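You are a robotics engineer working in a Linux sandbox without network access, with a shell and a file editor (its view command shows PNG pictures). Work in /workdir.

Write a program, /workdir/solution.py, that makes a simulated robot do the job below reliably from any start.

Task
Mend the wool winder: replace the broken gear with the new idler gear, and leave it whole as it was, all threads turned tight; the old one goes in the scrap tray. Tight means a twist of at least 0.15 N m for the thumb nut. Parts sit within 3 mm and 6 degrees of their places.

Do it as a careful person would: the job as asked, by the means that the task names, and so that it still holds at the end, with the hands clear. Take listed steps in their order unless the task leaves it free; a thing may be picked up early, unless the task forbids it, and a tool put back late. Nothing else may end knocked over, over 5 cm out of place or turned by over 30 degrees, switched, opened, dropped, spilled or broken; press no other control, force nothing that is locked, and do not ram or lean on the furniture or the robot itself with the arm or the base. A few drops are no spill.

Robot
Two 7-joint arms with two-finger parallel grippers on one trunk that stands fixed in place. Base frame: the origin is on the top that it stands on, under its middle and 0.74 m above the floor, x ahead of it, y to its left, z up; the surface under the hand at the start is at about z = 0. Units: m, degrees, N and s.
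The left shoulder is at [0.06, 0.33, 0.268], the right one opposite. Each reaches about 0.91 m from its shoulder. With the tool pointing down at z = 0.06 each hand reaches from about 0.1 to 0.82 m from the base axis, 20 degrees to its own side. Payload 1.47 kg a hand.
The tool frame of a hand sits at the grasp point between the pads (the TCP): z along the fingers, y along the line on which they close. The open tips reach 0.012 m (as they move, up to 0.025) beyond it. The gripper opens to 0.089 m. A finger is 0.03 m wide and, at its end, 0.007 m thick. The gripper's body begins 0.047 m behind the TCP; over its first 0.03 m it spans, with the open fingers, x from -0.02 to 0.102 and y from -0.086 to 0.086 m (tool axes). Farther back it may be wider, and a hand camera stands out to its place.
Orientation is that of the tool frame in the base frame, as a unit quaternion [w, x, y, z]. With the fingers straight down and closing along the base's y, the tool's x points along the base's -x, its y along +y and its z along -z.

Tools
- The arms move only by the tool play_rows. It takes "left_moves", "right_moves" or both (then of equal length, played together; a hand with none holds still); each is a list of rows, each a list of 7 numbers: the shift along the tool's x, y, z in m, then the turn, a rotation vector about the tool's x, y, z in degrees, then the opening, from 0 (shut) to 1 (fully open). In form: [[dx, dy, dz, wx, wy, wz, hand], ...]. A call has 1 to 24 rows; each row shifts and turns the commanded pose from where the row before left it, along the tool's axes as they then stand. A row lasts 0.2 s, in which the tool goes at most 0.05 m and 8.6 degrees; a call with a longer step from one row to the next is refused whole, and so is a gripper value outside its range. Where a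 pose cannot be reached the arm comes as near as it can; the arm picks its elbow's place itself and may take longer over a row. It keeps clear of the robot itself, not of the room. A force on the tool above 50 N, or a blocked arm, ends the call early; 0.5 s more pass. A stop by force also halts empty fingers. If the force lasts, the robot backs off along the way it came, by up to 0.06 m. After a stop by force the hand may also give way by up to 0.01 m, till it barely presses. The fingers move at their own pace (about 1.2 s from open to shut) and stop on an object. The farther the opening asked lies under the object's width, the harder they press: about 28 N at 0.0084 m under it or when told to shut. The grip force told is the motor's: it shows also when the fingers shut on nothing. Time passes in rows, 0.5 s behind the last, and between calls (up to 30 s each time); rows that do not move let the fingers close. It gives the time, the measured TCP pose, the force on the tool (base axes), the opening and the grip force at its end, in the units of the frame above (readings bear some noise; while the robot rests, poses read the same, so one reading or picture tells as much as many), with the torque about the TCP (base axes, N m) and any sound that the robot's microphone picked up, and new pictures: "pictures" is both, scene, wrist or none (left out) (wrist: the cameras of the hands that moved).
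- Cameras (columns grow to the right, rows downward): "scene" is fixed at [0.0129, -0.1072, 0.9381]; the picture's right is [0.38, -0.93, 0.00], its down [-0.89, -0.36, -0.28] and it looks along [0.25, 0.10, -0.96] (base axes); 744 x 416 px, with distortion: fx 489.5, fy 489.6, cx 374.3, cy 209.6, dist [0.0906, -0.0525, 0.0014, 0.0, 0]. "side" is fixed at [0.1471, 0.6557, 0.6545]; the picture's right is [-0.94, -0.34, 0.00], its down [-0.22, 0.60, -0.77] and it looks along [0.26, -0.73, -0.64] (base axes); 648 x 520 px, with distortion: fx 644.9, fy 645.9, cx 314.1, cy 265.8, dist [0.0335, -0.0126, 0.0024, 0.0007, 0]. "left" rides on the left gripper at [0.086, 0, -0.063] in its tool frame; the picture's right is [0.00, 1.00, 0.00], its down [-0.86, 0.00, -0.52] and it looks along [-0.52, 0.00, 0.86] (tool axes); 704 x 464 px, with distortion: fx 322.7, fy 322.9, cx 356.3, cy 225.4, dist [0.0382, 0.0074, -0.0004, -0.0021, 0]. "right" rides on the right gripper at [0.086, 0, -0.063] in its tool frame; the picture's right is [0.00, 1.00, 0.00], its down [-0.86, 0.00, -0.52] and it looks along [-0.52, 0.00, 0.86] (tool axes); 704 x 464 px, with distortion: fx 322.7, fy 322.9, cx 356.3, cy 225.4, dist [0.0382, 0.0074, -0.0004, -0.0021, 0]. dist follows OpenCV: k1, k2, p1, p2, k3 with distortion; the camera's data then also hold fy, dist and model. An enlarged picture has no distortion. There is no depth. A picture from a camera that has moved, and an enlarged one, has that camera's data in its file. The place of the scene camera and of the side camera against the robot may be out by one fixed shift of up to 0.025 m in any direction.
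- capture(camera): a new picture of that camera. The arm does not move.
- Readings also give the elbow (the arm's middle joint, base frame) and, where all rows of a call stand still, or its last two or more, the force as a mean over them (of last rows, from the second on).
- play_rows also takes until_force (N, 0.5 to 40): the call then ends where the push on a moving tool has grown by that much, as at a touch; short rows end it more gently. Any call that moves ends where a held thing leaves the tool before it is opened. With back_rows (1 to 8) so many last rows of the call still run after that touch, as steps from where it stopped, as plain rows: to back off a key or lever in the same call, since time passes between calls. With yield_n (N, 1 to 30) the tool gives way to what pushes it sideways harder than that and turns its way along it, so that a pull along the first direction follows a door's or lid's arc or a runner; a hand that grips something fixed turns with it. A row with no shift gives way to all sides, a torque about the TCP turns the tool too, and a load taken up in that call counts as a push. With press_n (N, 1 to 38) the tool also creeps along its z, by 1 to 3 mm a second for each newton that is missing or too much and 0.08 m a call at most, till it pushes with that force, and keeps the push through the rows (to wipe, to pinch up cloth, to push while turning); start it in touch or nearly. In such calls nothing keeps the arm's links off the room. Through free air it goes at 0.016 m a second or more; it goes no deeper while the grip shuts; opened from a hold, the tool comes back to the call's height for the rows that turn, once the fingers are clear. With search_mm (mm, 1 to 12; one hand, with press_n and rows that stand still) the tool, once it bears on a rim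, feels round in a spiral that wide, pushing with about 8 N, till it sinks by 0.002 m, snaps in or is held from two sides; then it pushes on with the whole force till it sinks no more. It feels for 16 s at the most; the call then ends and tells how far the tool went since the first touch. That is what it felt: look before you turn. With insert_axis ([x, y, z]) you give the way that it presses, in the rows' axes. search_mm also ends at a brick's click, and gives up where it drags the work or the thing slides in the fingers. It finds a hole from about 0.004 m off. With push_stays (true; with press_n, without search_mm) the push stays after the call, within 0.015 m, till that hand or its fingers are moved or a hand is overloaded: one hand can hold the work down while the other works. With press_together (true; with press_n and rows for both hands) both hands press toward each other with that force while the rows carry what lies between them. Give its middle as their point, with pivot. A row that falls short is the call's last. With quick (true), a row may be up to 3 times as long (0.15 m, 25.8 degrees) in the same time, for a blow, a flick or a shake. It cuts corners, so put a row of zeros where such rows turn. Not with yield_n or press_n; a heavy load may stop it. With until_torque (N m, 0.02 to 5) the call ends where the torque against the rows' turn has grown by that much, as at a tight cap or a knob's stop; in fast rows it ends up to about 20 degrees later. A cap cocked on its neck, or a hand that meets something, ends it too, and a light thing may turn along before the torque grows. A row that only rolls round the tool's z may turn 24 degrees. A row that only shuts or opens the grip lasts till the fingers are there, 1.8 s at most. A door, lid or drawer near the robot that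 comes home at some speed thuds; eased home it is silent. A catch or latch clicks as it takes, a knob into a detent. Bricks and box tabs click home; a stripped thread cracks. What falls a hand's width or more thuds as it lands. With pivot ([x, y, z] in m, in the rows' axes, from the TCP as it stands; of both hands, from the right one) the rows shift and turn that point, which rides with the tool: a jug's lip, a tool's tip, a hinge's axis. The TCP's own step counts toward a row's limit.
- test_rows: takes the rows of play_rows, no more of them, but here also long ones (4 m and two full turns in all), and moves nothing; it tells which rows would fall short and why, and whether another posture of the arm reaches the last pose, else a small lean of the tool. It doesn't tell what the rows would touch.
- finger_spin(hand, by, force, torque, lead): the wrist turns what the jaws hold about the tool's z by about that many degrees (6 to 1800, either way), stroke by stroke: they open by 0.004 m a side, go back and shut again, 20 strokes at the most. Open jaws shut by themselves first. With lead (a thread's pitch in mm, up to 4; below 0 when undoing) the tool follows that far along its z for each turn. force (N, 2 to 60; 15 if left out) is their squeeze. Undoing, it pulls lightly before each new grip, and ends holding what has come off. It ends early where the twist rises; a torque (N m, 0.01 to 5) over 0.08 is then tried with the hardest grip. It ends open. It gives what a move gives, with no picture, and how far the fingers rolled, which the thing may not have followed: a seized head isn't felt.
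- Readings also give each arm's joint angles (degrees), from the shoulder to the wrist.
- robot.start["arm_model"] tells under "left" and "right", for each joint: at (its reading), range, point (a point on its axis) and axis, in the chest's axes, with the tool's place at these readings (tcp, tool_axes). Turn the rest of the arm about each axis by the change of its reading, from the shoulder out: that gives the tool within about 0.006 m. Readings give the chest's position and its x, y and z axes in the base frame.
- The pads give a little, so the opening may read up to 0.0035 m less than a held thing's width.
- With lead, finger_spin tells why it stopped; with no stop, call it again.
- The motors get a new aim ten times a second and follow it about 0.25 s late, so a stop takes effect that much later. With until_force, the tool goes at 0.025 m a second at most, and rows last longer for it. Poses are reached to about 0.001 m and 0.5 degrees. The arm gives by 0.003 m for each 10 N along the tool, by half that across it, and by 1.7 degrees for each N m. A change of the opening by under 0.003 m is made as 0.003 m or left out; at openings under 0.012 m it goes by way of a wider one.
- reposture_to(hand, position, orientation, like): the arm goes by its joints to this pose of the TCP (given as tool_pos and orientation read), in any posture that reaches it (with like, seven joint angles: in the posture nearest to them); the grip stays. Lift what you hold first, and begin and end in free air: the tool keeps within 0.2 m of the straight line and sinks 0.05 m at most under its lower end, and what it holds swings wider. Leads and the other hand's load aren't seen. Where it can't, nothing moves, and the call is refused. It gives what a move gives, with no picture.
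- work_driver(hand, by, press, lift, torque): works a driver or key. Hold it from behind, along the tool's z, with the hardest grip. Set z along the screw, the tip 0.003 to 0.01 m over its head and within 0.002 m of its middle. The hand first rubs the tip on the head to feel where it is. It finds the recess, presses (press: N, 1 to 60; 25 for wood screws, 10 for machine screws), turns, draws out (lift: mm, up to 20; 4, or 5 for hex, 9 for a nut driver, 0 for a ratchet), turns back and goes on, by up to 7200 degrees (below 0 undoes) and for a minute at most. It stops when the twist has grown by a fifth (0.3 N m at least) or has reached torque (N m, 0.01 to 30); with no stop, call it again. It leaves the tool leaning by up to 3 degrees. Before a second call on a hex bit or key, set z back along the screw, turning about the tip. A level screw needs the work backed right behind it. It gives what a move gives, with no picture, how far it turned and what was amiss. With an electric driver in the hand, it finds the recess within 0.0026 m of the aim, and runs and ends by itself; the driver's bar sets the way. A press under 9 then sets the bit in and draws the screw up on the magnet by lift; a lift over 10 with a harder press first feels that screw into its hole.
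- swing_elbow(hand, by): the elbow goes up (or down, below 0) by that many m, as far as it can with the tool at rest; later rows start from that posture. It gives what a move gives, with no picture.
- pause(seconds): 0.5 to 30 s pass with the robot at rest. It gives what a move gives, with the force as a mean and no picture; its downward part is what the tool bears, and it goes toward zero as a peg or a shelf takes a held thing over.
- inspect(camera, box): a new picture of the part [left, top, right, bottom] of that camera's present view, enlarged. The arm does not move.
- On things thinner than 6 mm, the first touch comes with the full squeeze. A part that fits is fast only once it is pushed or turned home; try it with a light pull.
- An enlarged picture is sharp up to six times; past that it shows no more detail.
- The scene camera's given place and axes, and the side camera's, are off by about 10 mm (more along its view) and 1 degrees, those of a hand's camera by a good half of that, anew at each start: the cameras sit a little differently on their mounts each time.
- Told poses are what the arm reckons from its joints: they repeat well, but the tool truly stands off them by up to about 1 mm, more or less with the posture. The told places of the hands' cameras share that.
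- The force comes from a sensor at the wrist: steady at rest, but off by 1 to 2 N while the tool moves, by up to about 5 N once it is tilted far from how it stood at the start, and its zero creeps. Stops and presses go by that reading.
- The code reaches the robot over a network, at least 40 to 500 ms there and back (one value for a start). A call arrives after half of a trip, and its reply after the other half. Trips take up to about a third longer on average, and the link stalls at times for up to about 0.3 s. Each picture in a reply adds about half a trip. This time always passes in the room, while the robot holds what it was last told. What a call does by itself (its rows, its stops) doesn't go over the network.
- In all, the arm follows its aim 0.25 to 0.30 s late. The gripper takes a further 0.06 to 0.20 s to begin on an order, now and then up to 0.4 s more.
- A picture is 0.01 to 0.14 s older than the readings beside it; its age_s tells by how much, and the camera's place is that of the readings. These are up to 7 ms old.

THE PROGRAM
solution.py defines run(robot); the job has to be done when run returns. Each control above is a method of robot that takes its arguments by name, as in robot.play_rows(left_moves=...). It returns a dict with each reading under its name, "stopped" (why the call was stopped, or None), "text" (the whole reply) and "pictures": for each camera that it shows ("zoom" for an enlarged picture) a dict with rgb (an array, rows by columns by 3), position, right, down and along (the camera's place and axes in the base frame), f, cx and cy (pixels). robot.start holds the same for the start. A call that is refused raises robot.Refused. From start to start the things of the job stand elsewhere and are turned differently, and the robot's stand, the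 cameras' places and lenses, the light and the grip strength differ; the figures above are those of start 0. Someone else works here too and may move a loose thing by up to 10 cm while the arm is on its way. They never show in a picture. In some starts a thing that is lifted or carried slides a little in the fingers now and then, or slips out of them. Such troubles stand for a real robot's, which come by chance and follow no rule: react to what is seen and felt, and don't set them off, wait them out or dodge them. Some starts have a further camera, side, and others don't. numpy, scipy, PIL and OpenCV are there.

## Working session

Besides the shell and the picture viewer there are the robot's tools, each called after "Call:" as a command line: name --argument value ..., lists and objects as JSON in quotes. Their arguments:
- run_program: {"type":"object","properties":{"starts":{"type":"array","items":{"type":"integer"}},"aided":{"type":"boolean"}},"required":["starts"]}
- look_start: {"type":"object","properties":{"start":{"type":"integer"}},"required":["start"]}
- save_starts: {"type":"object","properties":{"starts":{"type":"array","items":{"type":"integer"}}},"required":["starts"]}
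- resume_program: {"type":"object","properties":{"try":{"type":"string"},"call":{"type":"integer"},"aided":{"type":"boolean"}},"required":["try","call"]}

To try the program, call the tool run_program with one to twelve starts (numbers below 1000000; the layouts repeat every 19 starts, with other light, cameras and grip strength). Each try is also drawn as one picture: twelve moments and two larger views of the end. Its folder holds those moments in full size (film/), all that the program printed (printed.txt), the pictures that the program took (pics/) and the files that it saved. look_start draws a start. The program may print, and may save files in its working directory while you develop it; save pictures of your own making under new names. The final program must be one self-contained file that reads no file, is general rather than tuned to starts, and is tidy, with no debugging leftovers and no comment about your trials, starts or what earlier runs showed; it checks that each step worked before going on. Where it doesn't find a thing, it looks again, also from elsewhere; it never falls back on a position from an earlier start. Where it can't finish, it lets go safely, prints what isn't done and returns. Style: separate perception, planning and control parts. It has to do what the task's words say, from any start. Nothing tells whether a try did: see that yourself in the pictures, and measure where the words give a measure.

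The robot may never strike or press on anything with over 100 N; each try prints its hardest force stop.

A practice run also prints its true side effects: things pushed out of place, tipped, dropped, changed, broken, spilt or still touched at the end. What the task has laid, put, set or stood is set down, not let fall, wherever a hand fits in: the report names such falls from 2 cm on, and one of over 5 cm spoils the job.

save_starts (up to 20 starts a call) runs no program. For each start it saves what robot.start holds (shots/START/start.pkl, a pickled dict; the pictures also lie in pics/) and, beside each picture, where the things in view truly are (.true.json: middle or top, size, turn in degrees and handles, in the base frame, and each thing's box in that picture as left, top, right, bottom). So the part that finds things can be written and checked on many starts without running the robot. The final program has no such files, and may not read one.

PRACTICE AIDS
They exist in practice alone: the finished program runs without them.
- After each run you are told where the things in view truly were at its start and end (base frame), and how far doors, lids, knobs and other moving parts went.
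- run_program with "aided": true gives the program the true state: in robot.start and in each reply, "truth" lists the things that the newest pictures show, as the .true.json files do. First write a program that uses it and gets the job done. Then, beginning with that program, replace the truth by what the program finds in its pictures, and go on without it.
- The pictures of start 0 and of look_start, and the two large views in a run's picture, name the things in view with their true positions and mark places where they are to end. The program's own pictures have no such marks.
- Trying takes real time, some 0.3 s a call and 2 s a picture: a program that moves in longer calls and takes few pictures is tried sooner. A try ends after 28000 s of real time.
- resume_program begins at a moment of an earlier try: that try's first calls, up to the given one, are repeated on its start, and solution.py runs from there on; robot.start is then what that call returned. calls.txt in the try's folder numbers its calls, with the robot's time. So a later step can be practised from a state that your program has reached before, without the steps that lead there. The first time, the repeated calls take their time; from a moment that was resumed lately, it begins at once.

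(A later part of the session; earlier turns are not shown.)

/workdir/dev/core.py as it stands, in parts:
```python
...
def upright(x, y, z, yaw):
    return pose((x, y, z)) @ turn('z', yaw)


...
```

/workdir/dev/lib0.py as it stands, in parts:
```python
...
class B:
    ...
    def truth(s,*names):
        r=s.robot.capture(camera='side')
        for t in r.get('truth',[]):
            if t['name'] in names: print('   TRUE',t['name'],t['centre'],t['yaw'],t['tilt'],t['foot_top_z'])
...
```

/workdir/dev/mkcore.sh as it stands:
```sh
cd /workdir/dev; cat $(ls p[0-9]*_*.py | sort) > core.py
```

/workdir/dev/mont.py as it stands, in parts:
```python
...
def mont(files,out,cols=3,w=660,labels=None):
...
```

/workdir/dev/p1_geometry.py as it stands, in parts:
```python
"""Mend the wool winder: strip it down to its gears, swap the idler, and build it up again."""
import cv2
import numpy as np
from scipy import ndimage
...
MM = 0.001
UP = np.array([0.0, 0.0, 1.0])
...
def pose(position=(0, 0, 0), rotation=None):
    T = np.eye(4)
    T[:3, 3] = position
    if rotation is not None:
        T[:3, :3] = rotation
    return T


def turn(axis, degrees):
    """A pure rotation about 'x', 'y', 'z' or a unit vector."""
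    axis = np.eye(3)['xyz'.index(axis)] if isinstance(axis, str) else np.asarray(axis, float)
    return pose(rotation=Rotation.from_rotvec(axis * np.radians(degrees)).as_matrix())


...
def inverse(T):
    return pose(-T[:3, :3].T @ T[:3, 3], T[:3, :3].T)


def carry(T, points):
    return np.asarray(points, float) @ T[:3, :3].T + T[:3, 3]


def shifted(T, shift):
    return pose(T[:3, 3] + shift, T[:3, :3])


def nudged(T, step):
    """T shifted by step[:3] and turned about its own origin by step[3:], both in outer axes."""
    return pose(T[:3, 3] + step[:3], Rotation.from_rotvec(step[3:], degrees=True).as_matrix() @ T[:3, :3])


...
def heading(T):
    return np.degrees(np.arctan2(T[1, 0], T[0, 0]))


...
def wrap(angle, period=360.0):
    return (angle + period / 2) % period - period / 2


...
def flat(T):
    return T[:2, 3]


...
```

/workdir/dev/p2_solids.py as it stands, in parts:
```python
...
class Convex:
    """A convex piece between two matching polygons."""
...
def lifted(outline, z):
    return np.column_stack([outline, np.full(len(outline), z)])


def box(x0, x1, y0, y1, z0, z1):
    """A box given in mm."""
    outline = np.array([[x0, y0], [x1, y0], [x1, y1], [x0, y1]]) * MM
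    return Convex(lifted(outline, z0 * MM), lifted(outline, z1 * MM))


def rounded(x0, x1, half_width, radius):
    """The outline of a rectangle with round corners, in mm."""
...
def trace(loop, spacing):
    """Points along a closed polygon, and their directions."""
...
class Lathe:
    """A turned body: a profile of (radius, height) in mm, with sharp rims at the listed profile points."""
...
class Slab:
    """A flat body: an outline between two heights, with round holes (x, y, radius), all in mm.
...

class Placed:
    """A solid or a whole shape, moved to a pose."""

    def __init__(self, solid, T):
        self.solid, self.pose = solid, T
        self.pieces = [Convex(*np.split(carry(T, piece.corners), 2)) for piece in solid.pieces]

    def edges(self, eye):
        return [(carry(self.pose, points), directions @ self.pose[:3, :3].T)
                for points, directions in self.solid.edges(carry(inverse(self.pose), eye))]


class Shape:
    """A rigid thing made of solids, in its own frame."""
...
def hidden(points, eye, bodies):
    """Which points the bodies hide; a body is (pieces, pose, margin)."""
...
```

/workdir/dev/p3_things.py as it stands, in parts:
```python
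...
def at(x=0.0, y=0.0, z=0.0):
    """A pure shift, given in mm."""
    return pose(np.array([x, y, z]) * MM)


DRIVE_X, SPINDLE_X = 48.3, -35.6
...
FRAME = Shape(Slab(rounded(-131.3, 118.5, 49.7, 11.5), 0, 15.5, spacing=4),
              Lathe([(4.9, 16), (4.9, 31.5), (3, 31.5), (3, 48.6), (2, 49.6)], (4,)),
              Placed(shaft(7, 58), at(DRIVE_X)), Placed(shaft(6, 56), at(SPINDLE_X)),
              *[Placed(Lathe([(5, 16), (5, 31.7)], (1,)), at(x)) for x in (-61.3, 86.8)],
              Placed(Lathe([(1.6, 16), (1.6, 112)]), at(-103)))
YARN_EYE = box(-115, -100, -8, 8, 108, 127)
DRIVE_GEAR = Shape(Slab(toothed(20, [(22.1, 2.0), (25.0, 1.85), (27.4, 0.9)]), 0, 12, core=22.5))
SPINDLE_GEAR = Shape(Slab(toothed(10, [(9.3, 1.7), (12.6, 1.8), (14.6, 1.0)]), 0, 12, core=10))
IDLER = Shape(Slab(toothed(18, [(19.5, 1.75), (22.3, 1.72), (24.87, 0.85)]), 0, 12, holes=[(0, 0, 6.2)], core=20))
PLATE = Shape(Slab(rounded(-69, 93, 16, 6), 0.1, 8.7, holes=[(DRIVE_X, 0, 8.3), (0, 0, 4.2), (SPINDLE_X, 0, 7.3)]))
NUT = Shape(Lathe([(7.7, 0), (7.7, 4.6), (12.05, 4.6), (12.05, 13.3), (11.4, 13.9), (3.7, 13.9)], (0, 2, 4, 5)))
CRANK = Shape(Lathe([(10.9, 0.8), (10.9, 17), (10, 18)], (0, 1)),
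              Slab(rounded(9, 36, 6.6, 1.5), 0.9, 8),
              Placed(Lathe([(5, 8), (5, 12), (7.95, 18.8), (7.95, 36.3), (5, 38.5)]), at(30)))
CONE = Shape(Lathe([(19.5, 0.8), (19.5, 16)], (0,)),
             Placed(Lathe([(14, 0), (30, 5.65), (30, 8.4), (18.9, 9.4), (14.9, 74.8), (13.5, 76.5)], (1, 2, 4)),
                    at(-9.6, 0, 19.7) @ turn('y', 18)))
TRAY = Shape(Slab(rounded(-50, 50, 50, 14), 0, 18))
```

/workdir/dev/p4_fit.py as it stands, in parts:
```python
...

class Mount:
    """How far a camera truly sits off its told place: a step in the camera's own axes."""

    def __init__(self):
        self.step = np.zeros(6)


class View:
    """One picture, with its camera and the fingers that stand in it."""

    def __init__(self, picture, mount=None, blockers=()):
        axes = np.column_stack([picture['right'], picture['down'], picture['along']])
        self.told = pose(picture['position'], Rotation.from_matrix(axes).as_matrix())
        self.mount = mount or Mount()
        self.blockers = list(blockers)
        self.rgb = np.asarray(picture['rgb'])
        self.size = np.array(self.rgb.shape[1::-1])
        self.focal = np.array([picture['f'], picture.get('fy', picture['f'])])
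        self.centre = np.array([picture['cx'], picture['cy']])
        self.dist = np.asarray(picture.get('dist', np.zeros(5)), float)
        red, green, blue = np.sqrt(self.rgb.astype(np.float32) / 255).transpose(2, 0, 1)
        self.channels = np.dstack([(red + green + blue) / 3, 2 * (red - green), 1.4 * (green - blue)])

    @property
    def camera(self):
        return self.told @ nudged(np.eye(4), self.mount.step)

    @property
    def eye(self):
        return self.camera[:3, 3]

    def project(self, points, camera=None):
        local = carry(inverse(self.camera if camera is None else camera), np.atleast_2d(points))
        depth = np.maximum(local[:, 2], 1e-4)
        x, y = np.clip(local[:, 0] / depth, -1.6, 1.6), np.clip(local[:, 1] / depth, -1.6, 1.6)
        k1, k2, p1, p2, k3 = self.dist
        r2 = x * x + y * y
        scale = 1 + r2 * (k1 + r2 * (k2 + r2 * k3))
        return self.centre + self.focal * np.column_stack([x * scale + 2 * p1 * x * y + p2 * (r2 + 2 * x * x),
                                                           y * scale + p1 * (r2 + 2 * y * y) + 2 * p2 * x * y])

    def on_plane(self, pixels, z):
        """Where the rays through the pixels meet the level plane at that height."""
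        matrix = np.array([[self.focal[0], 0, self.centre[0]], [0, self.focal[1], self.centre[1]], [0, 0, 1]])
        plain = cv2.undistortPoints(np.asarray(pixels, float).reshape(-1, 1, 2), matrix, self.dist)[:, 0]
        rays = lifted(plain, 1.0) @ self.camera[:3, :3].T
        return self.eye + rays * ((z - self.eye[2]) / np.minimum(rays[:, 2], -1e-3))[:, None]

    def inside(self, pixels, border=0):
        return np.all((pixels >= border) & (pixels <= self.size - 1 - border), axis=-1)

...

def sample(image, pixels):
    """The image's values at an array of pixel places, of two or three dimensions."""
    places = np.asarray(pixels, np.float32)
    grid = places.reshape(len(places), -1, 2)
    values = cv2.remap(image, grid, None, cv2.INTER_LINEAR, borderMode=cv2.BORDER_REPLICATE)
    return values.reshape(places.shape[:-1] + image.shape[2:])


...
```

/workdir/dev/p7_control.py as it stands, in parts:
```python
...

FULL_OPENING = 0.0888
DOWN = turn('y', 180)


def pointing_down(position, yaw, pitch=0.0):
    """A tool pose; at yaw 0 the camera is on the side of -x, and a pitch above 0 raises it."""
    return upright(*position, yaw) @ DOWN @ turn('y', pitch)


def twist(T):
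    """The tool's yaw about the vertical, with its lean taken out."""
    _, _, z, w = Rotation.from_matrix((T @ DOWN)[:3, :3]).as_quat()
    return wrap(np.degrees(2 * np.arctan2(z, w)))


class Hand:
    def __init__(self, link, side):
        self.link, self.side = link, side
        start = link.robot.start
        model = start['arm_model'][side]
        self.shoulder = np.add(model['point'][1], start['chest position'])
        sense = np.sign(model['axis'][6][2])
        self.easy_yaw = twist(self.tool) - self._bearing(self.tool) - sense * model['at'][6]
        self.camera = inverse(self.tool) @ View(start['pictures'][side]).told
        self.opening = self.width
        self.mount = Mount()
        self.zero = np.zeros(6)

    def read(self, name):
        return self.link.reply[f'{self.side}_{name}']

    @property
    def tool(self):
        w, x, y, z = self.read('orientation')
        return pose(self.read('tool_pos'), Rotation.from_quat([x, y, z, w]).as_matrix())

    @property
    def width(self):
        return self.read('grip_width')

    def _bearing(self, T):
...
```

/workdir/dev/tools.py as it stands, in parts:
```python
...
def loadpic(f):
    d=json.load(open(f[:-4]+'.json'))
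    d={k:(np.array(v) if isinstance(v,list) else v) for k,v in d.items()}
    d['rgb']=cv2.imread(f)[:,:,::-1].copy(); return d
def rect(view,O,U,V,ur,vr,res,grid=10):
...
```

View /workdir/dev/m.png

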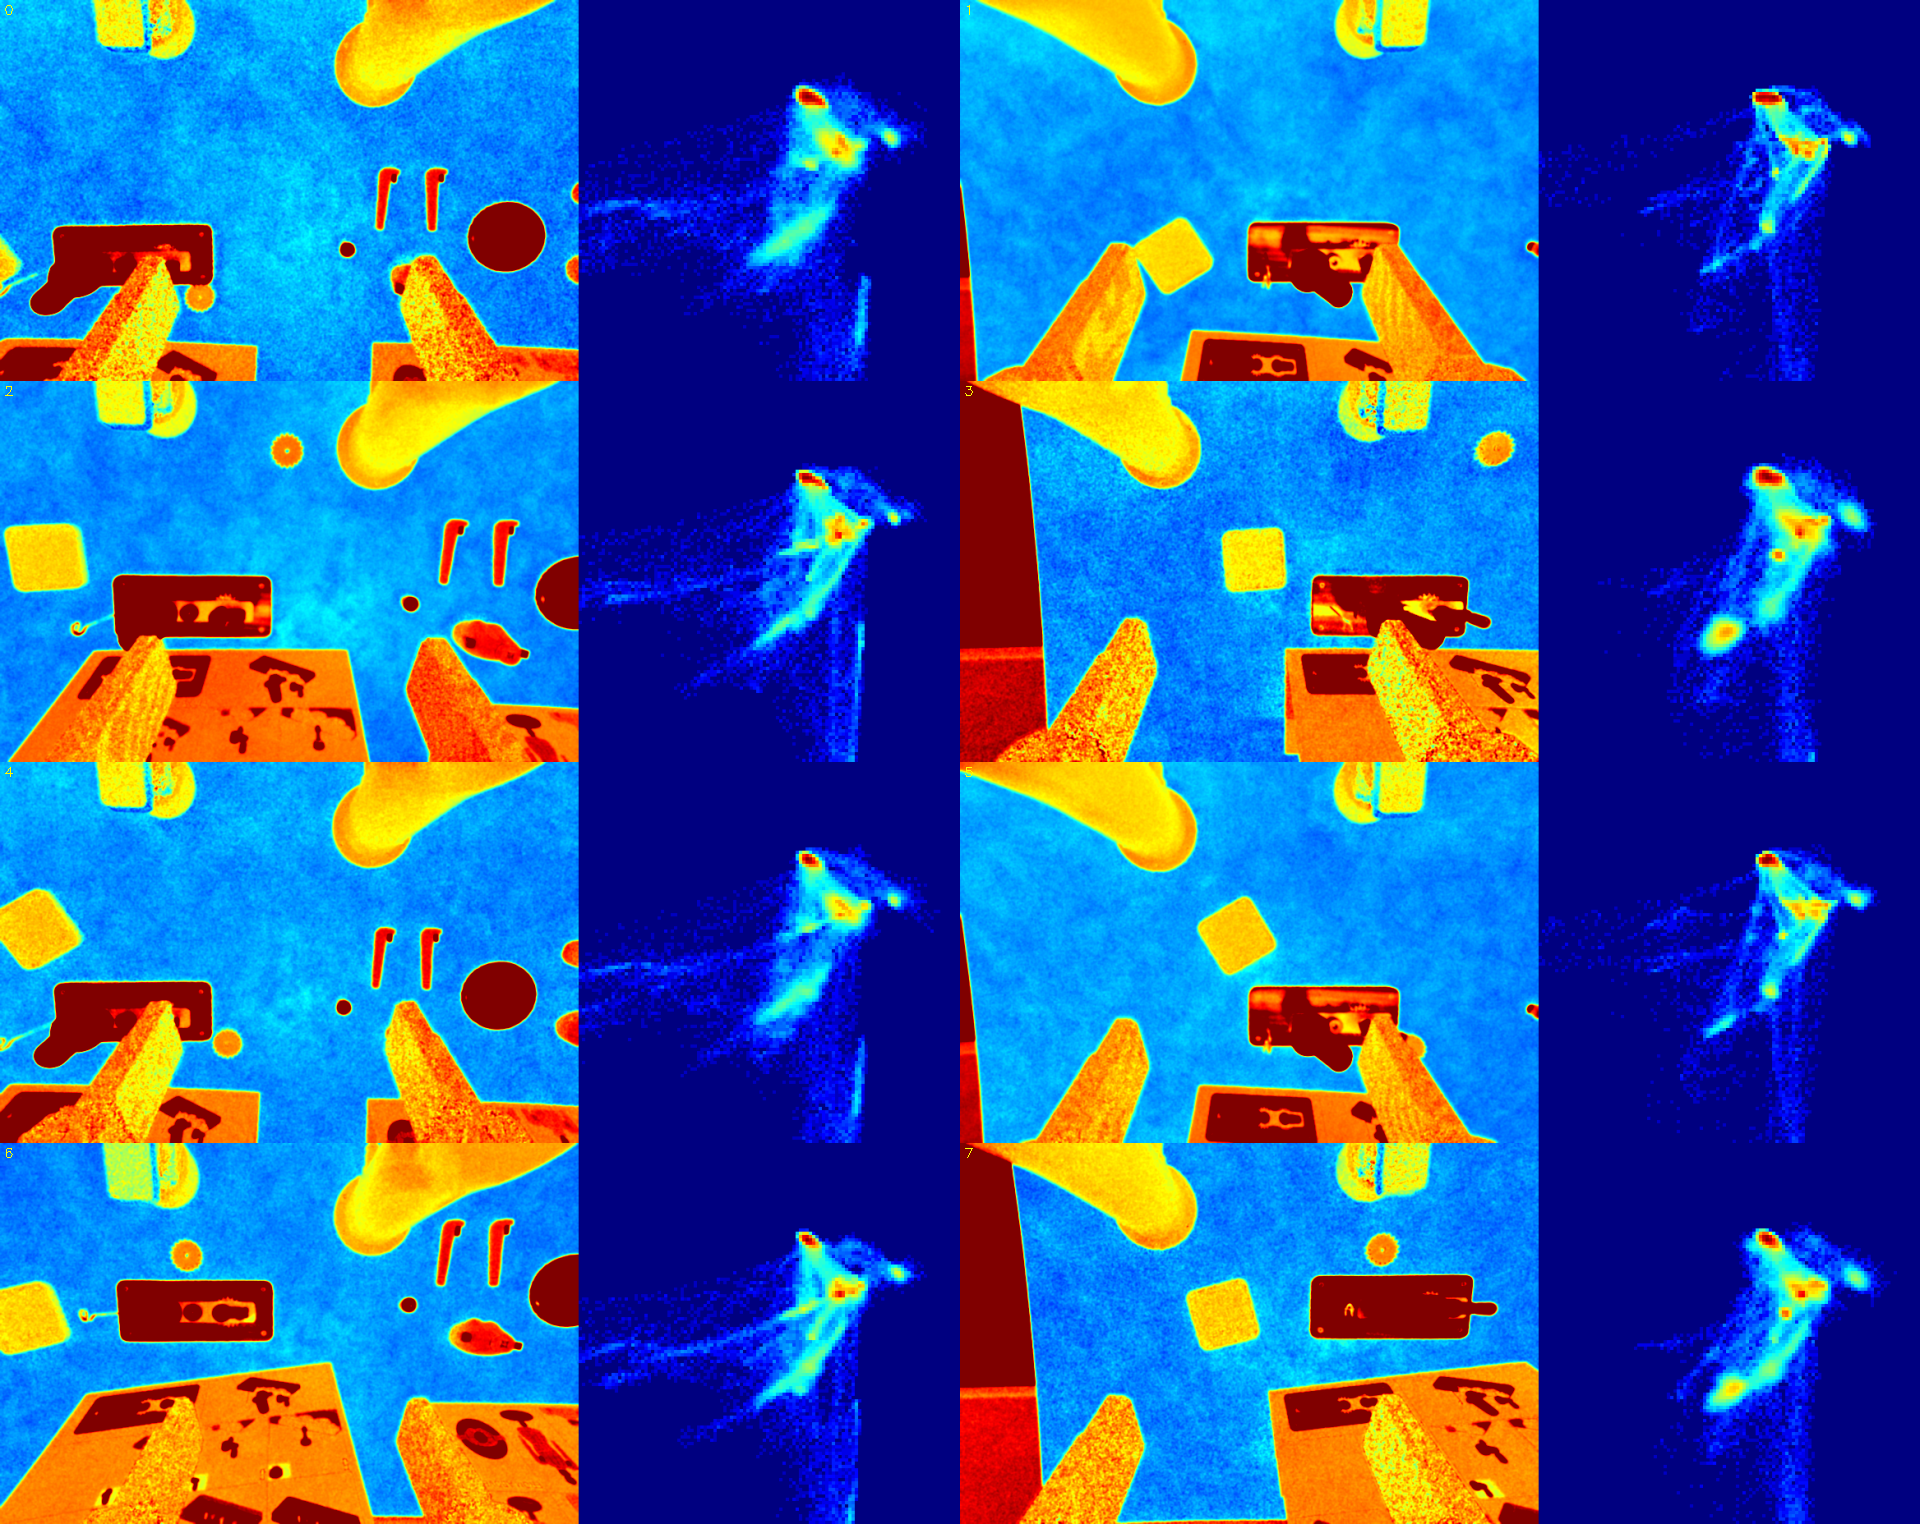

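```bash
cd /workdir; cat > dev/t6.py <<'EOF'
import sys,pickle; sys.path.insert(0,'dev')
from tools import *; from core import *; from mont import mont
P,step=pickle.load(open('dev/P2.pkl','rb')); m=Mount(); m.step=step
V=lambda n: View(loadpic('runs/013_start0/pics/%s.png'%n),m)
T=upright(0.224,-0.19,-0.001,-75)
ims=[rect(V(n),T[:3,3]+[0,0,z],T[:3,0],T[:3,1],(-65,65),(-65,65),0.2) for n,z in (('030_right',0.018),('035_right',0.018),('035_right',0.0))]
mont(ims,'dev/m.png',3,650)
EOF
python3 dev/t6.py
```

```text
(no output)
```

View /workdir/dev/m.png

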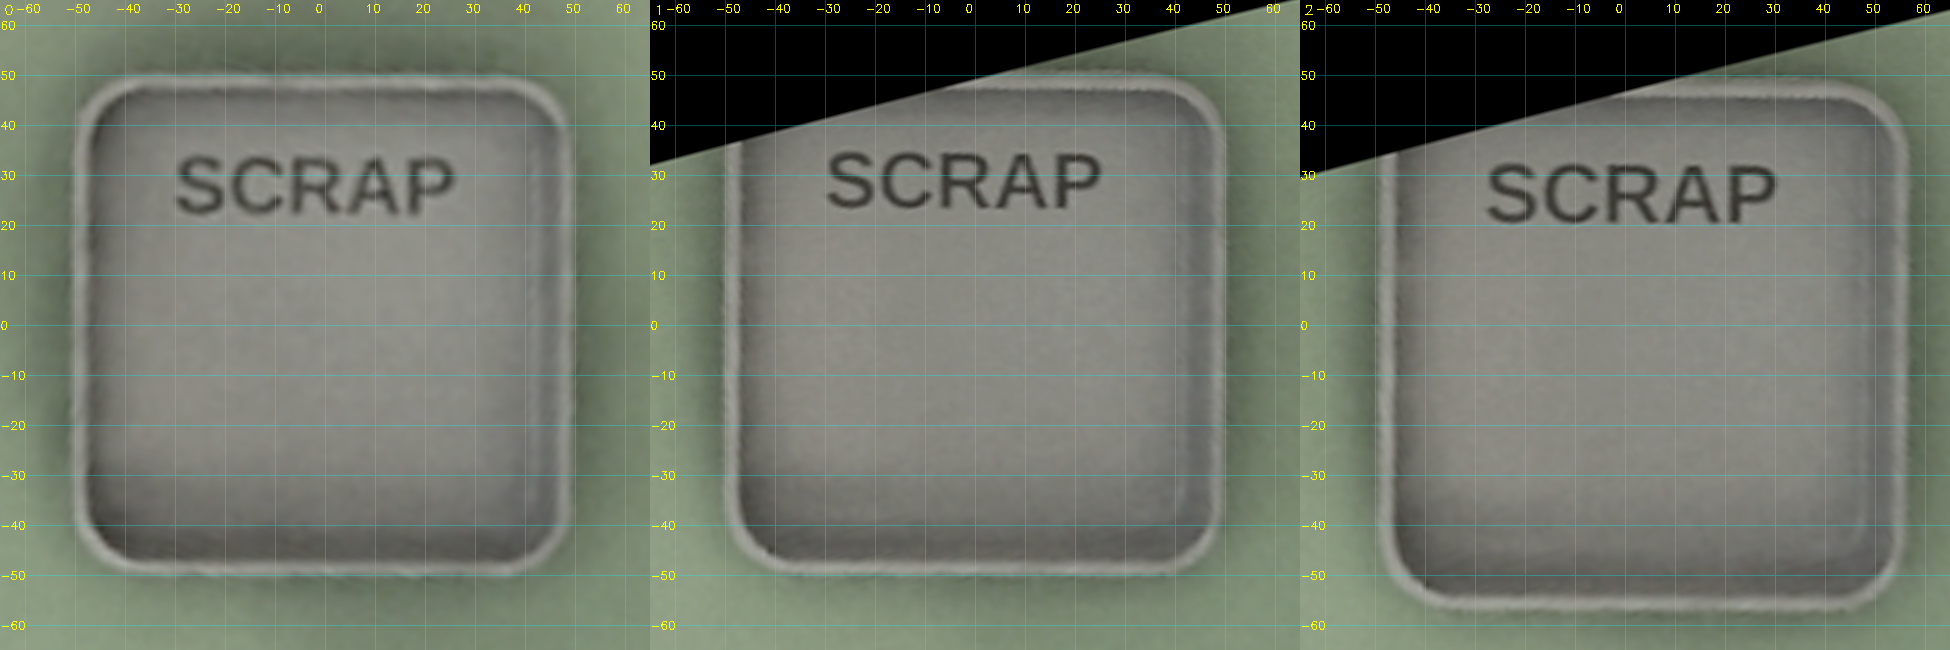

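```bash
cd /workdir; python3 - <<'EOF'
s=open('/workdir/dev/p2_solids.py').read()
s=s.replace('''class Placed:''','''class Wall:
    """A wall round a convex outline, its inner face nearer to the origin by a share; lengths in mm."""

    def __init__(self, outline, share, z0, z1):
        outer, inner = outline * MM, outline * MM * (1 - share)
        self.rims = [trace(lifted(face, z1 * MM), 3 * MM) for face in (outer, inner)]
        spans = np.stack([outer, np.roll(outer, -1, axis=0), np.roll(inner, -1, axis=0), inner], axis=1)
        self.pieces = [Convex(lifted(span, z0 * MM), lifted(span, z1 * MM)) for span in spans]

    def edges(self, eye):
        return self.rims


class Block:
    """Convex pieces with no edges to look for."""

    def __init__(self, *pieces):
        self.pieces = pieces

    def edges(self, eye):
        return []


class Placed:''')
open('/workdir/dev/p2_solids.py','w').write(s)

s=open('/workdir/dev/p3_things.py').read()
s=s.replace("""              Placed(Lathe([(1.6, 16), (1.6, 112)]), at(-103)))
YARN_EYE = box(-115, -100, -8, 8, 108, 127)
""","""              Block(box(-105, -101, -2, 2, 16, 110), box(-115, -100, -8, 8, 108, 127)))
""")
s=s.replace("TRAY = Shape(Slab(rounded(-50, 50, 50, 14), 0, 18))","TRAY = Shape(Block(*Slab(rounded(-48, 48, 48, 12), 0, 4).pieces), Wall(rounded(-50, 50, 50, 14), 0.06, 0, 18))")
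s+='''
FULL_OPENING = 0.0888
DOWN = turn('y', 180)


def fingertip(opening):
    """How far the fingers reach beyond the TCP."""
    return np.interp(opening, [0, 0.022, 0.032, 0.05, 0.07, FULL_OPENING],
                     [0.0242, 0.0249, 0.0248, 0.0228, 0.0183, 0.0123])


def fingers(opening):
    """Pads, their backs, knuckles and links, in the tool's frame."""
    inner, tip = opening / 2 / MM, fingertip(opening) / MM
    one_side = [(16, 0, 7, tip - 42, tip), (8, 0, 15, tip - 42, tip - 9), (13, 0, 24, tip - 62, tip - 41),
                (7, 20, 38, tip - 80, tip - 51), (7, 30, 54 - inner / 4, tip - 100, tip - 63)]
    return [box(-half, half, *sorted((side * (inner + y0), side * (inner + y1))), z0, z1)
            for half, y0, y1, z0, z1 in one_side for side in (1, -1)]


def pointing_down(position, yaw, pitch=0.0):
    """A tool pose; at yaw 0 the camera is on the side of -x, and a pitch above 0 raises it."""
    return upright(*position, yaw) @ DOWN @ turn('y', pitch)


def twist(T):
    """The tool's yaw about the vertical, with its lean taken out."""
    _, _, z, w = Rotation.from_matrix((T @ DOWN)[:3, :3]).as_quat()
    return wrap(np.degrees(2 * np.arctan2(z, w)))


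class Thing:
    """A thing to be found: its shape and tint, and the turn about its axis after which it looks the same."""

    def __init__(self, name, shape, tint, period, tinted=None):
        self.name, self.shape, self.tint, self.period = name, shape, tint, period
        self.tinted = tinted or shape
        self.pose = None
        self.last_seen = None

    def lose(self):
        if self.pose is not None:
            self.last_seen, self.pose = flat(self.pose), None


class Part(Thing):
    """A part of the winder: its seat there, and its width and the TCP's place where it is held."""

    def __init__(self, name, shape, tint, period, seat, width, tcp, fixing=None):
        super().__init__(name, shape, tint, period)
        self.seat, self.width, self.fixing = seat, width * MM, fixing
        self.grip = pointing_down(np.array(tcp) * MM, 180)
        self.seated = False
        self.home = None


def make_parts():
    return [Part('cone', CONE, 'red', 360, at(SPINDLE_X, 0, 56), 35.3, (2.6, 0, 69), 'click'),
            Part('crank', CRANK, 'red', 360, at(DRIVE_X, 0, 58), 22, (0, 0, 27), 'click'),
            Part('thumb nut', NUT, 'yellow', 0, at(0, 0, 41), 23.6, (0, 0, 29), 'thread'),
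            Part('bridge plate', PLATE, 'pale', 360, at(0, 0, 32), 32, (12, 0, 27)),
            Part('broken gear', IDLER, 'yellow', 20, at(0, 0, 18), 49.6, (0, 0, 25.3)),
            Part('new gear', IDLER, 'pale', 20, at(0, 0, 18), 49, (0, 0, 25.3))]


def winder_with(parts):
    """The winder's frame and its two black gears, with these parts on their seats."""
    return Shape(FRAME, Placed(DRIVE_GEAR, at(DRIVE_X, 0, 18)), Placed(SPINDLE_GEAR, at(SPINDLE_X, 0, 18) @ turn('z', 90)),
                 *[Placed(part.shape, part.seat) for part in parts])
'''
open('/workdir/dev/p3_things.py','w').write(s)

s=open('/workdir/dev/p4_fit.py').read()
i=s.index('class Mount:'); j=s.index('    @property\n    def camera')
s=s[:i]+'''class Mount:
    """What is learnt about a camera: its true place as a step in its own axes, and the bench's colour in it."""

    def __init__(self):
        self.step = np.zeros(6)
        self.bench = None


class View:
    """One picture, with its camera and the bodies, such as fingers, that stand in it."""

    def __init__(self, picture, mount=None, blockers=()):
        axes = np.column_stack([picture['right'], picture['down'], picture['along']])
        self.told = pose(picture['position'], Rotation.from_matrix(axes).as_matrix())
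        self.mount = mount or Mount()
        self.blockers = list(blockers)
        self.rgb = np.asarray(picture['rgb'])
        self.size = np.array(self.rgb.shape[1::-1])
        self.focal = np.array([picture['f'], picture.get('fy', picture['f'])])
        self.centre = np.array([picture['cx'], picture['cy']])
        self.dist = np.asarray(picture.get('dist', np.zeros(5)), float)

    @cached_property
    def channels(self):
        """Brightness and two colour differences, to find edges in."""
        red, green, blue = np.sqrt(self.rgb.astype(np.float32) / 255).transpose(2, 0, 1)
        return np.dstack([(red + green + blue) / 3, 2 * (red - green), 1.4 * (green - blue)])

    @cached_property
    def tints(self):
        """Masks of the pixels by tint. Colours count against the bench's, the commonest in a camera's first view."""
        level = np.log(cv2.GaussianBlur(self.rgb.astype(np.float32), (0, 0), 0.9) + 8)
        chroma = level[..., [0, 2]] - level[..., [1]]
        if self.mount.bench is None:
            counts, a, b = np.histogram2d(*chroma.reshape(-1, 2).T, bins=100, range=[[-1, 1], [-1, 1]])
            i, j = np.unravel_index(ndimage.gaussian_filter(counts, 1.0).argmax(), counts.shape)
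            self.mount.bench = np.array([a[i], b[j]]) + 0.01
        redder, bluer = (chroma - self.mount.bench).transpose(2, 0, 1)
        bench = np.hypot(redder / 0.07, bluer / 0.14) < 1
        red = redder > 0.62
        yellow = ~red & (bluer < -0.05 - 0.7 * np.maximum(redder, 0.25))
        pale = ~bench & ~yellow & (redder < 0.27) & (level[..., 1] > np.log(60))
        return {'bench': bench, 'any': ~bench, 'red': red, 'yellow': yellow, 'pale': pale}

'''+s[j:]
i=s.index('    def on_plane'); j=s.index('    def inside')
s=s[:i]+'''    def covered(self, bodies):
        """The mask of the pixels that the bodies cover."""
        columns, rows = np.meshgrid(*[np.arange(1.5, n, 4) for n in self.size])
        matrix = np.array([[self.focal[0], 0, self.centre[0]], [0, self.focal[1], self.centre[1]], [0, 0, 1]])
        plain = cv2.undistortPoints(np.dstack([columns, rows]).reshape(-1, 1, 2), matrix, self.dist)[:, 0]
        coarse = hidden(carry(self.camera, 2 * lifted(plain, 1.0)), self.eye, bodies).reshape(rows.shape)
        return cv2.resize(coarse.astype(np.uint8), tuple(self.size), interpolation=cv2.INTER_NEAREST) > 0

'''+s[j:]
s=s.replace("cv2.INTER_LINEAR, borderMode=cv2.BORDER_REPLICATE)","cv2.INTER_LINEAR, borderMode=border)").replace("def sample(image, pixels):","def sample(image, pixels, border=cv2.BORDER_REPLICATE):")
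open('/workdir/dev/p4_fit.py','w').write(s)
s=open('/workdir/dev/p1_geometry.py').read()
s=s.replace("import cv2\n","from functools import cached_property\n\nimport cv2\n",1)
s=s.replace('''def nudged(T, step):''','''def raised(T, height):
    return shifted(T, UP * height)


def nudged(T, step):''')
s=s.replace("np.radians(degrees)).as_matrix())","np.radians(degrees)).as_matrix())")
open('/workdir/dev/p1_geometry.py','w').write(s)
EOF
cat > dev/p5_find.py <<'EOF'


# ======================================================================================
# Perception: finding things by their outlines and tints
# ======================================================================================

class Grid:
    """Square cells on a level plane; the first index runs along x."""

    def __init__(self, low, high, cell):
        self.low, self.cell = np.asarray(low, float), cell
        self.shape = tuple(np.ceil((np.asarray(high) - self.low) / cell).astype(int) + 1)

    def points(self, z):
        i, j = np.indices(self.shape)
        return np.dstack([self.low[0] + i * self.cell, self.low[1] + j * self.cell, np.full(self.shape, z)])

    def index(self, points):
        cells = np.rint((points[..., :2] - self.low) / self.cell).astype(int)
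        return np.clip(cells[..., 0], 0, self.shape[0] - 1), np.clip(cells[..., 1], 0, self.shape[1] - 1)

    def fill(self, image, points, value):
        """Paint the convex hull of the points."""
        corners = np.rint((points[:, 1::-1] - self.low[::-1]) / self.cell * 16).astype(np.int32)
        cv2.fillConvexPoly(image, cv2.convexHull(corners), value, shift=4)

    def redraw(self, view, image, z):
        """The view's image as it falls on the cells at that height; 0 outside the picture."""
        pixels = view.project(self.points(z).reshape(-1, 3)).reshape(self.shape + (2,))
        return sample(image.astype(np.float32), pixels, cv2.BORDER_CONSTANT)


def disc(radius):
    return cv2.getStructuringElement(cv2.MORPH_ELLIPSE, (2 * int(round(radius)) + 1,) * 2)


def stencil(shape, T, eye, z, cell):
    """Weights that add up to 1 over the shape's outline, as the eye sees it on a plane, and to -1 just around it."""
    def fallen(points):
        return (eye + (points - eye) * (z - eye[2]) / (points[:, 2:] - eye[2]))[:, :2] - flat(T)

    band = max(2, 0.006 / cell)
    half = (np.ceil(np.abs(fallen(carry(T, shape.corners))).max() / cell) + band + 2) * cell
    grid = Grid((-half, -half), (half - cell / 2,) * 2, cell)
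    inside = np.zeros(grid.shape, np.uint8)
    for piece in shape.pieces:
        grid.fill(inside, fallen(carry(T, piece.corners)), 1)
    around = cv2.dilate(inside, disc(band + 1)) - cv2.dilate(inside, disc(1))
    return (inside / inside.sum() - around / around.sum()).astype(np.float32)


class Search:
    """Where in one view a thing could be, by how well its outline covers pixels of its tint and stands out."""

    def __init__(self, view, thing, known):
        self.view, self.thing = view, thing
        blocked = view.covered(view.blockers)
        self.evidence = []
        for tint, shape in (('any', thing.shape), (thing.tint, thing.tinted)):
            explained = view.covered([(other.shape.pieces, other.pose, 0.002) for other in known
                                      if tint in ('any', other.tint)])
            self.evidence.append((np.where(blocked | explained, 0, np.where(view.tints[tint], 0.5, -0.5)), shape))

    def scan(self, centre, span, stances):
        """For the cells round the centre, the best merit of the stances (poses over the origin) and which has it."""
        shape = self.thing.shape
        cell = float(np.clip(shape.radius / 20, 0.001, 0.004))
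        z = np.mean([carry(stance, shape.middle)[2] for stance in stances])
        grid = Grid(centre - span - 2 * shape.radius, centre + span + 2 * shape.radius, cell)
        merits = np.zeros((len(stances),) + grid.shape, np.float32)
        for image, shape in self.evidence:
            plan = grid.redraw(self.view, image, z)
            for merit, stance in zip(merits, stances):
                weights = stencil(shape, shifted(stance, [*centre, 0]), self.view.eye, z, cell)
                merit += cv2.filter2D(plan, -1, weights, borderType=cv2.BORDER_CONSTANT) / 2
        places = grid.points(0.0)
        merits[:, np.abs(places[..., :2] - centre).max(axis=2) > span] = 0
        return places, merits

    def candidates(self, centre, span, stances, count=3):
        """The likeliest poses, each with its merit (1 at best)."""
        places, merits = self.scan(np.asarray(centre, float), span, stances)
        best = merits.max(axis=0)
        found = []
        for _ in range(count):
            peak = np.unravel_index(best.argmax(), best.shape)
            if best[peak] < 0.2:
                break
            best[np.linalg.norm(places - places[peak], axis=2) < self.thing.shape.radius] = 0
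            near, local = self.scan(places[peak][:2], 0.01 + 0.4 * self.thing.shape.radius, stances)
            k, i, j = np.unravel_index(local.argmax(), local.shape)
            found.append((float(local[k, i, j]), shifted(stances[k], near[i, j])))
        return sorted(found, key=lambda pair: -pair[0])


def stances_of(thing, z=0.0):
    """The thing standing over the origin at that height, at every turn that looks different."""
    stride = 5 if thing.period == 20 else 7.5
    return [upright(0, 0, z, yaw) for yaw in np.arange(0, max(thing.period, 1), stride)]
EOF
mv dev/p7_control.py dev/_p7.py; sh dev/mkcore.sh
cat > dev/t8.py <<'EOF'
import sys,glob,time,json,pickle; sys.path.insert(0,'dev')
from tools import *; from core import *; from mont import mont
np.set_printoptions(suppress=True,precision=3,linewidth=160)
def views_of(run,s):
    st=pickle.load(open(f'shots/{s}/start.pkl','rb')); out={}
    for h in('left','right'):
        w,x,y,z=st[h+'_orientation']; cam=inverse(pose(st[h+'_tool_pos'],Rotation.from_quat([x,y,z,w]).as_matrix()))@View(st['pictures'][h]).told
        m=Mount(); out[h]=[]
        for f in sorted(glob.glob(f'runs/{run}/pics/*_{h}.png'))[1:]:
            v=View(loadpic(f),m); v.blockers=[(fingers(0.0888),v.told@inverse(cam),0.005)]; out[h].append(v)
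        out[h+'cam']=cam
    return out
if __name__=='__main__':
  for s in (2,4,8,10,11,14):
    V=views_of(f'017_start{s}',s); tr=json.load(open(f'runs/017_start{s}/truth.json'))
    parts=make_parts(); W=Thing('winder',winder_with(parts[:5]),'red',360,Shape(*[Placed(p.shape,p.seat) for p in parts[:2]]))
    print(s,V['rightcam'][:3,3],V['leftcam'][:3,3],'true',tr['thumb nut']['centre'][:2],tr['idler gear']['centre'][:2],tr['scrap tray']['centre'][:2])
    for th in (W,parts[5],Thing('tray',TRAY,'pale',90)):
        for v in (V['left'][0],V['right'][0]):
            t=time.time(); c=Search(v,th,[]).candidates(v.eye[:2],0.35,stances_of(th))
            print('  ',th.name,'%.1fs'%(time.time()-t),[(round(m,2),*np.round(flat(T),3).tolist(),round(heading(T))) for m,T in c])
EOF
python3 dev/t8.py
```

```text
2 [ 0.087  0.001 -0.064] [ 0.086 -0.001 -0.063] true [0.365, -0.053] [0.441, 0.041] [0.37, -0.308]
   winder 1.3s [(0.45, 0.366, -0.056, 90), (0.27, 0.022, 0.376, -60), (0.23, 0.358, 0.48, 112)]
   winder 1.3s [(0.51, 0.362, -0.06, 90), (0.25, 0.538, -0.168, 75), (0.24, 0.366, -0.376, -83)]
   new gear 0.3s [(0.56, 0.24, 0.437, 10), (0.55, 0.239, 0.359, 10), (0.44, 0.033, 0.003, 15)]
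   new gear 0.3s [(0.46, 0.528, -0.274, 10), (0.44, 0.327, -0.304, 15), (0.43, 0.034, -0.012, 15)]
   tray 0.3s [(0.55, 0.065, 0.322, 0), (0.4, 0.576, 0.079, 0), (0.34, 0.006, -0.013, 68)]
   tray 0.3s [(0.67, 0.372, -0.314, 30), (0.55, 0.064, -0.324, 0), (0.54, 0.365, -0.14, 0)]
4 [ 0.087 -0.    -0.064] [ 0.085 -0.    -0.063] true [0.265, -0.103] [0.07, 0.084] [0.201, -0.347]
   winder 1.3s [(0.69, 0.258, -0.095, 90), (0.23, 0.338, 0.405, 60), (0.2, 0.438, 0.081, 75)]
   winder 1.3s [(0.88, 0.257, -0.099, 90), (0.23, 0.457, -0.215, -15), (0.23, 0.069, -0.395, -90)]
   new gear 0.3s [(0.66, 0.068, 0.09, 10), (0.57, 0.138, 0.385, 15), (0.43, 0.441, 0.309, 0)]
   new gear 0.3s [(0.62, 0.056, 0.092, 10), (0.47, 0.345, -0.22, 5), (0.4, 0.025, -0.003, 5)]
   tray 0.3s [(0.51, 0.071, 0.329, 22), (0.48, 0.451, 0.119, 82), (0.44, 0.539, 0.339, 0)]
   tray 0.3s [(0.96, 0.195, -0.346, 38), (0.53, 0.257, -0.029, 0), (0.5, 0.06, -0.32, 0)]
8 [ 0.085  0.    -0.064] [ 0.087  0.001 -0.063] true [0.315, 0.047] [0.068, 0.189] [0.238, -0.181]
   winder 1.3s [(0.59, 0.314, 0.041, 90), (0.27, 0.026, 0.381, -60), (0.24, 0.438, 0.177, -90)]
   winder 1.2s [(0.54, 0.314, 0.049, 90), (0.26, 0.026, -0.375, 60), (0.22, 0.166, -0.575, 180)]
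   new gear 0.3s [(0.57, 0.191, 0.465, 5), (0.55, 0.193, 0.543, 0), (0.52, 0.065, 0.195, 0)]
   new gear 0.3s [(0.47, 0.412, -0.109, 10), (0.44, 0.209, -0.212, 0), (0.42, 0.035, -0.011, 15)]
   tray 0.3s [(0.55, 0.068, 0.325, 0), (0.5, 0.317, 0.112, 0), (0.47, 0.445, 0.256, 0)]
   tray 0.2s [(0.97, 0.238, -0.179, 7), (0.57, 0.067, -0.32, 0), (0.51, 0.316, -0.031, 0)]
10 [ 0.087  0.    -0.064] [ 0.086 -0.001 -0.063] true [0.365, -0.053] [0.423, 0.091] [0.228, -0.204]
   winder 1.2s [(0.51, 0.358, -0.052, 90), (0.27, 0.022, 0.372, -60), (0.24, 0.354, 0.472, 120)]
   winder 1.2s [(0.51, 0.361, -0.059, 90), (0.26, 0.033, -0.383, 60), (0.24, 0.545, -0.167, -90)]
   new gear 0.3s [(0.66, 0.416, 0.086, 5), (0.56, 0.234, 0.35, 15), (0.54, 0.236, 0.426, 10)]
   new gear 0.3s [(0.46, 0.513, -0.263, 0), (0.44, 0.187, -0.195, 0), (0.43, 0.219, -0.251, 15)]
   tray 0.2s [(0.56, 0.065, 0.318, 0), (0.53, 0.55, 0.085, 0), (0.38, 0.327, 0.541, 38)]
   tray 0.3s [(0.98, 0.231, -0.205, 30), (0.56, 0.07, -0.327, 0), (0.49, 0.369, -0.14, 0)]
11 [ 0.085  0.    -0.064] [ 0.087  0.001 -0.063] true [0.365, 0.097] [0.222, 0.164] [0.251, -0.128]
   winder 1.2s [(0.4, 0.357, 0.1, 90), (0.28, 0.021, 0.376, -60), (0.17, 0.001, -0.024, 60)]
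   winder 1.2s [(0.35, 0.362, 0.088, 90), (0.25, 0.026, -0.368, 60), (0.18, 0.002, 0.028, -60)]
   new gear 0.4s [(0.56, 0.234, 0.51, 15), (0.54, 0.222, 0.17, 10), (0.48, 0.328, 0.201, 5)]
   new gear 0.3s [(0.76, 0.223, 0.158, 10), (0.41, 0.038, -0.015, 10), (0.4, 0.333, -0.021, 0)]
   tray 0.3s [(0.89, 0.247, -0.118, 15), (0.56, 0.064, 0.325, 0), (0.39, 0.346, 0.171, 0)]
   tray 0.3s [(0.93, 0.251, -0.128, 15), (0.56, 0.067, -0.321, 0), (0.33, 0.539, -0.004, 0)]
14 [ 0.087 -0.    -0.064] [ 0.085 -0.    -0.063] true [0.215, 0.047] [0.124, 0.026] [0.227, -0.226]
   winder 1.3s [(0.79, 0.219, 0.052, 90), (0.25, 0.039, 0.38, -60), (0.24, 0.363, 0.176, 90)]
   winder 1.3s [(0.91, 0.214, 0.048, 90), (0.24, 0.466, -0.088, 7), (0.22, 0.214, -0.584, 180)]
   new gear 0.3s [(0.67, 0.13, 0.03, 5), (0.55, 0.097, 0.452, 0), (0.54, 0.098, 0.527, 0)]
   new gear 0.3s [(0.62, 0.119, 0.025, 15), (0.47, 0.374, -0.136, 5), (0.42, 0.266, -0.252, 15)]
   tray 0.3s [(0.57, 0.075, 0.321, 0), (0.48, 0.219, 0.115, 0), (0.41, 0.262, 0.518, 60)]
   tray 0.3s [(0.98, 0.225, -0.229, 15), (0.56, 0.068, -0.328, 82), (0.4, 0.215, -0.033, 0)]
```

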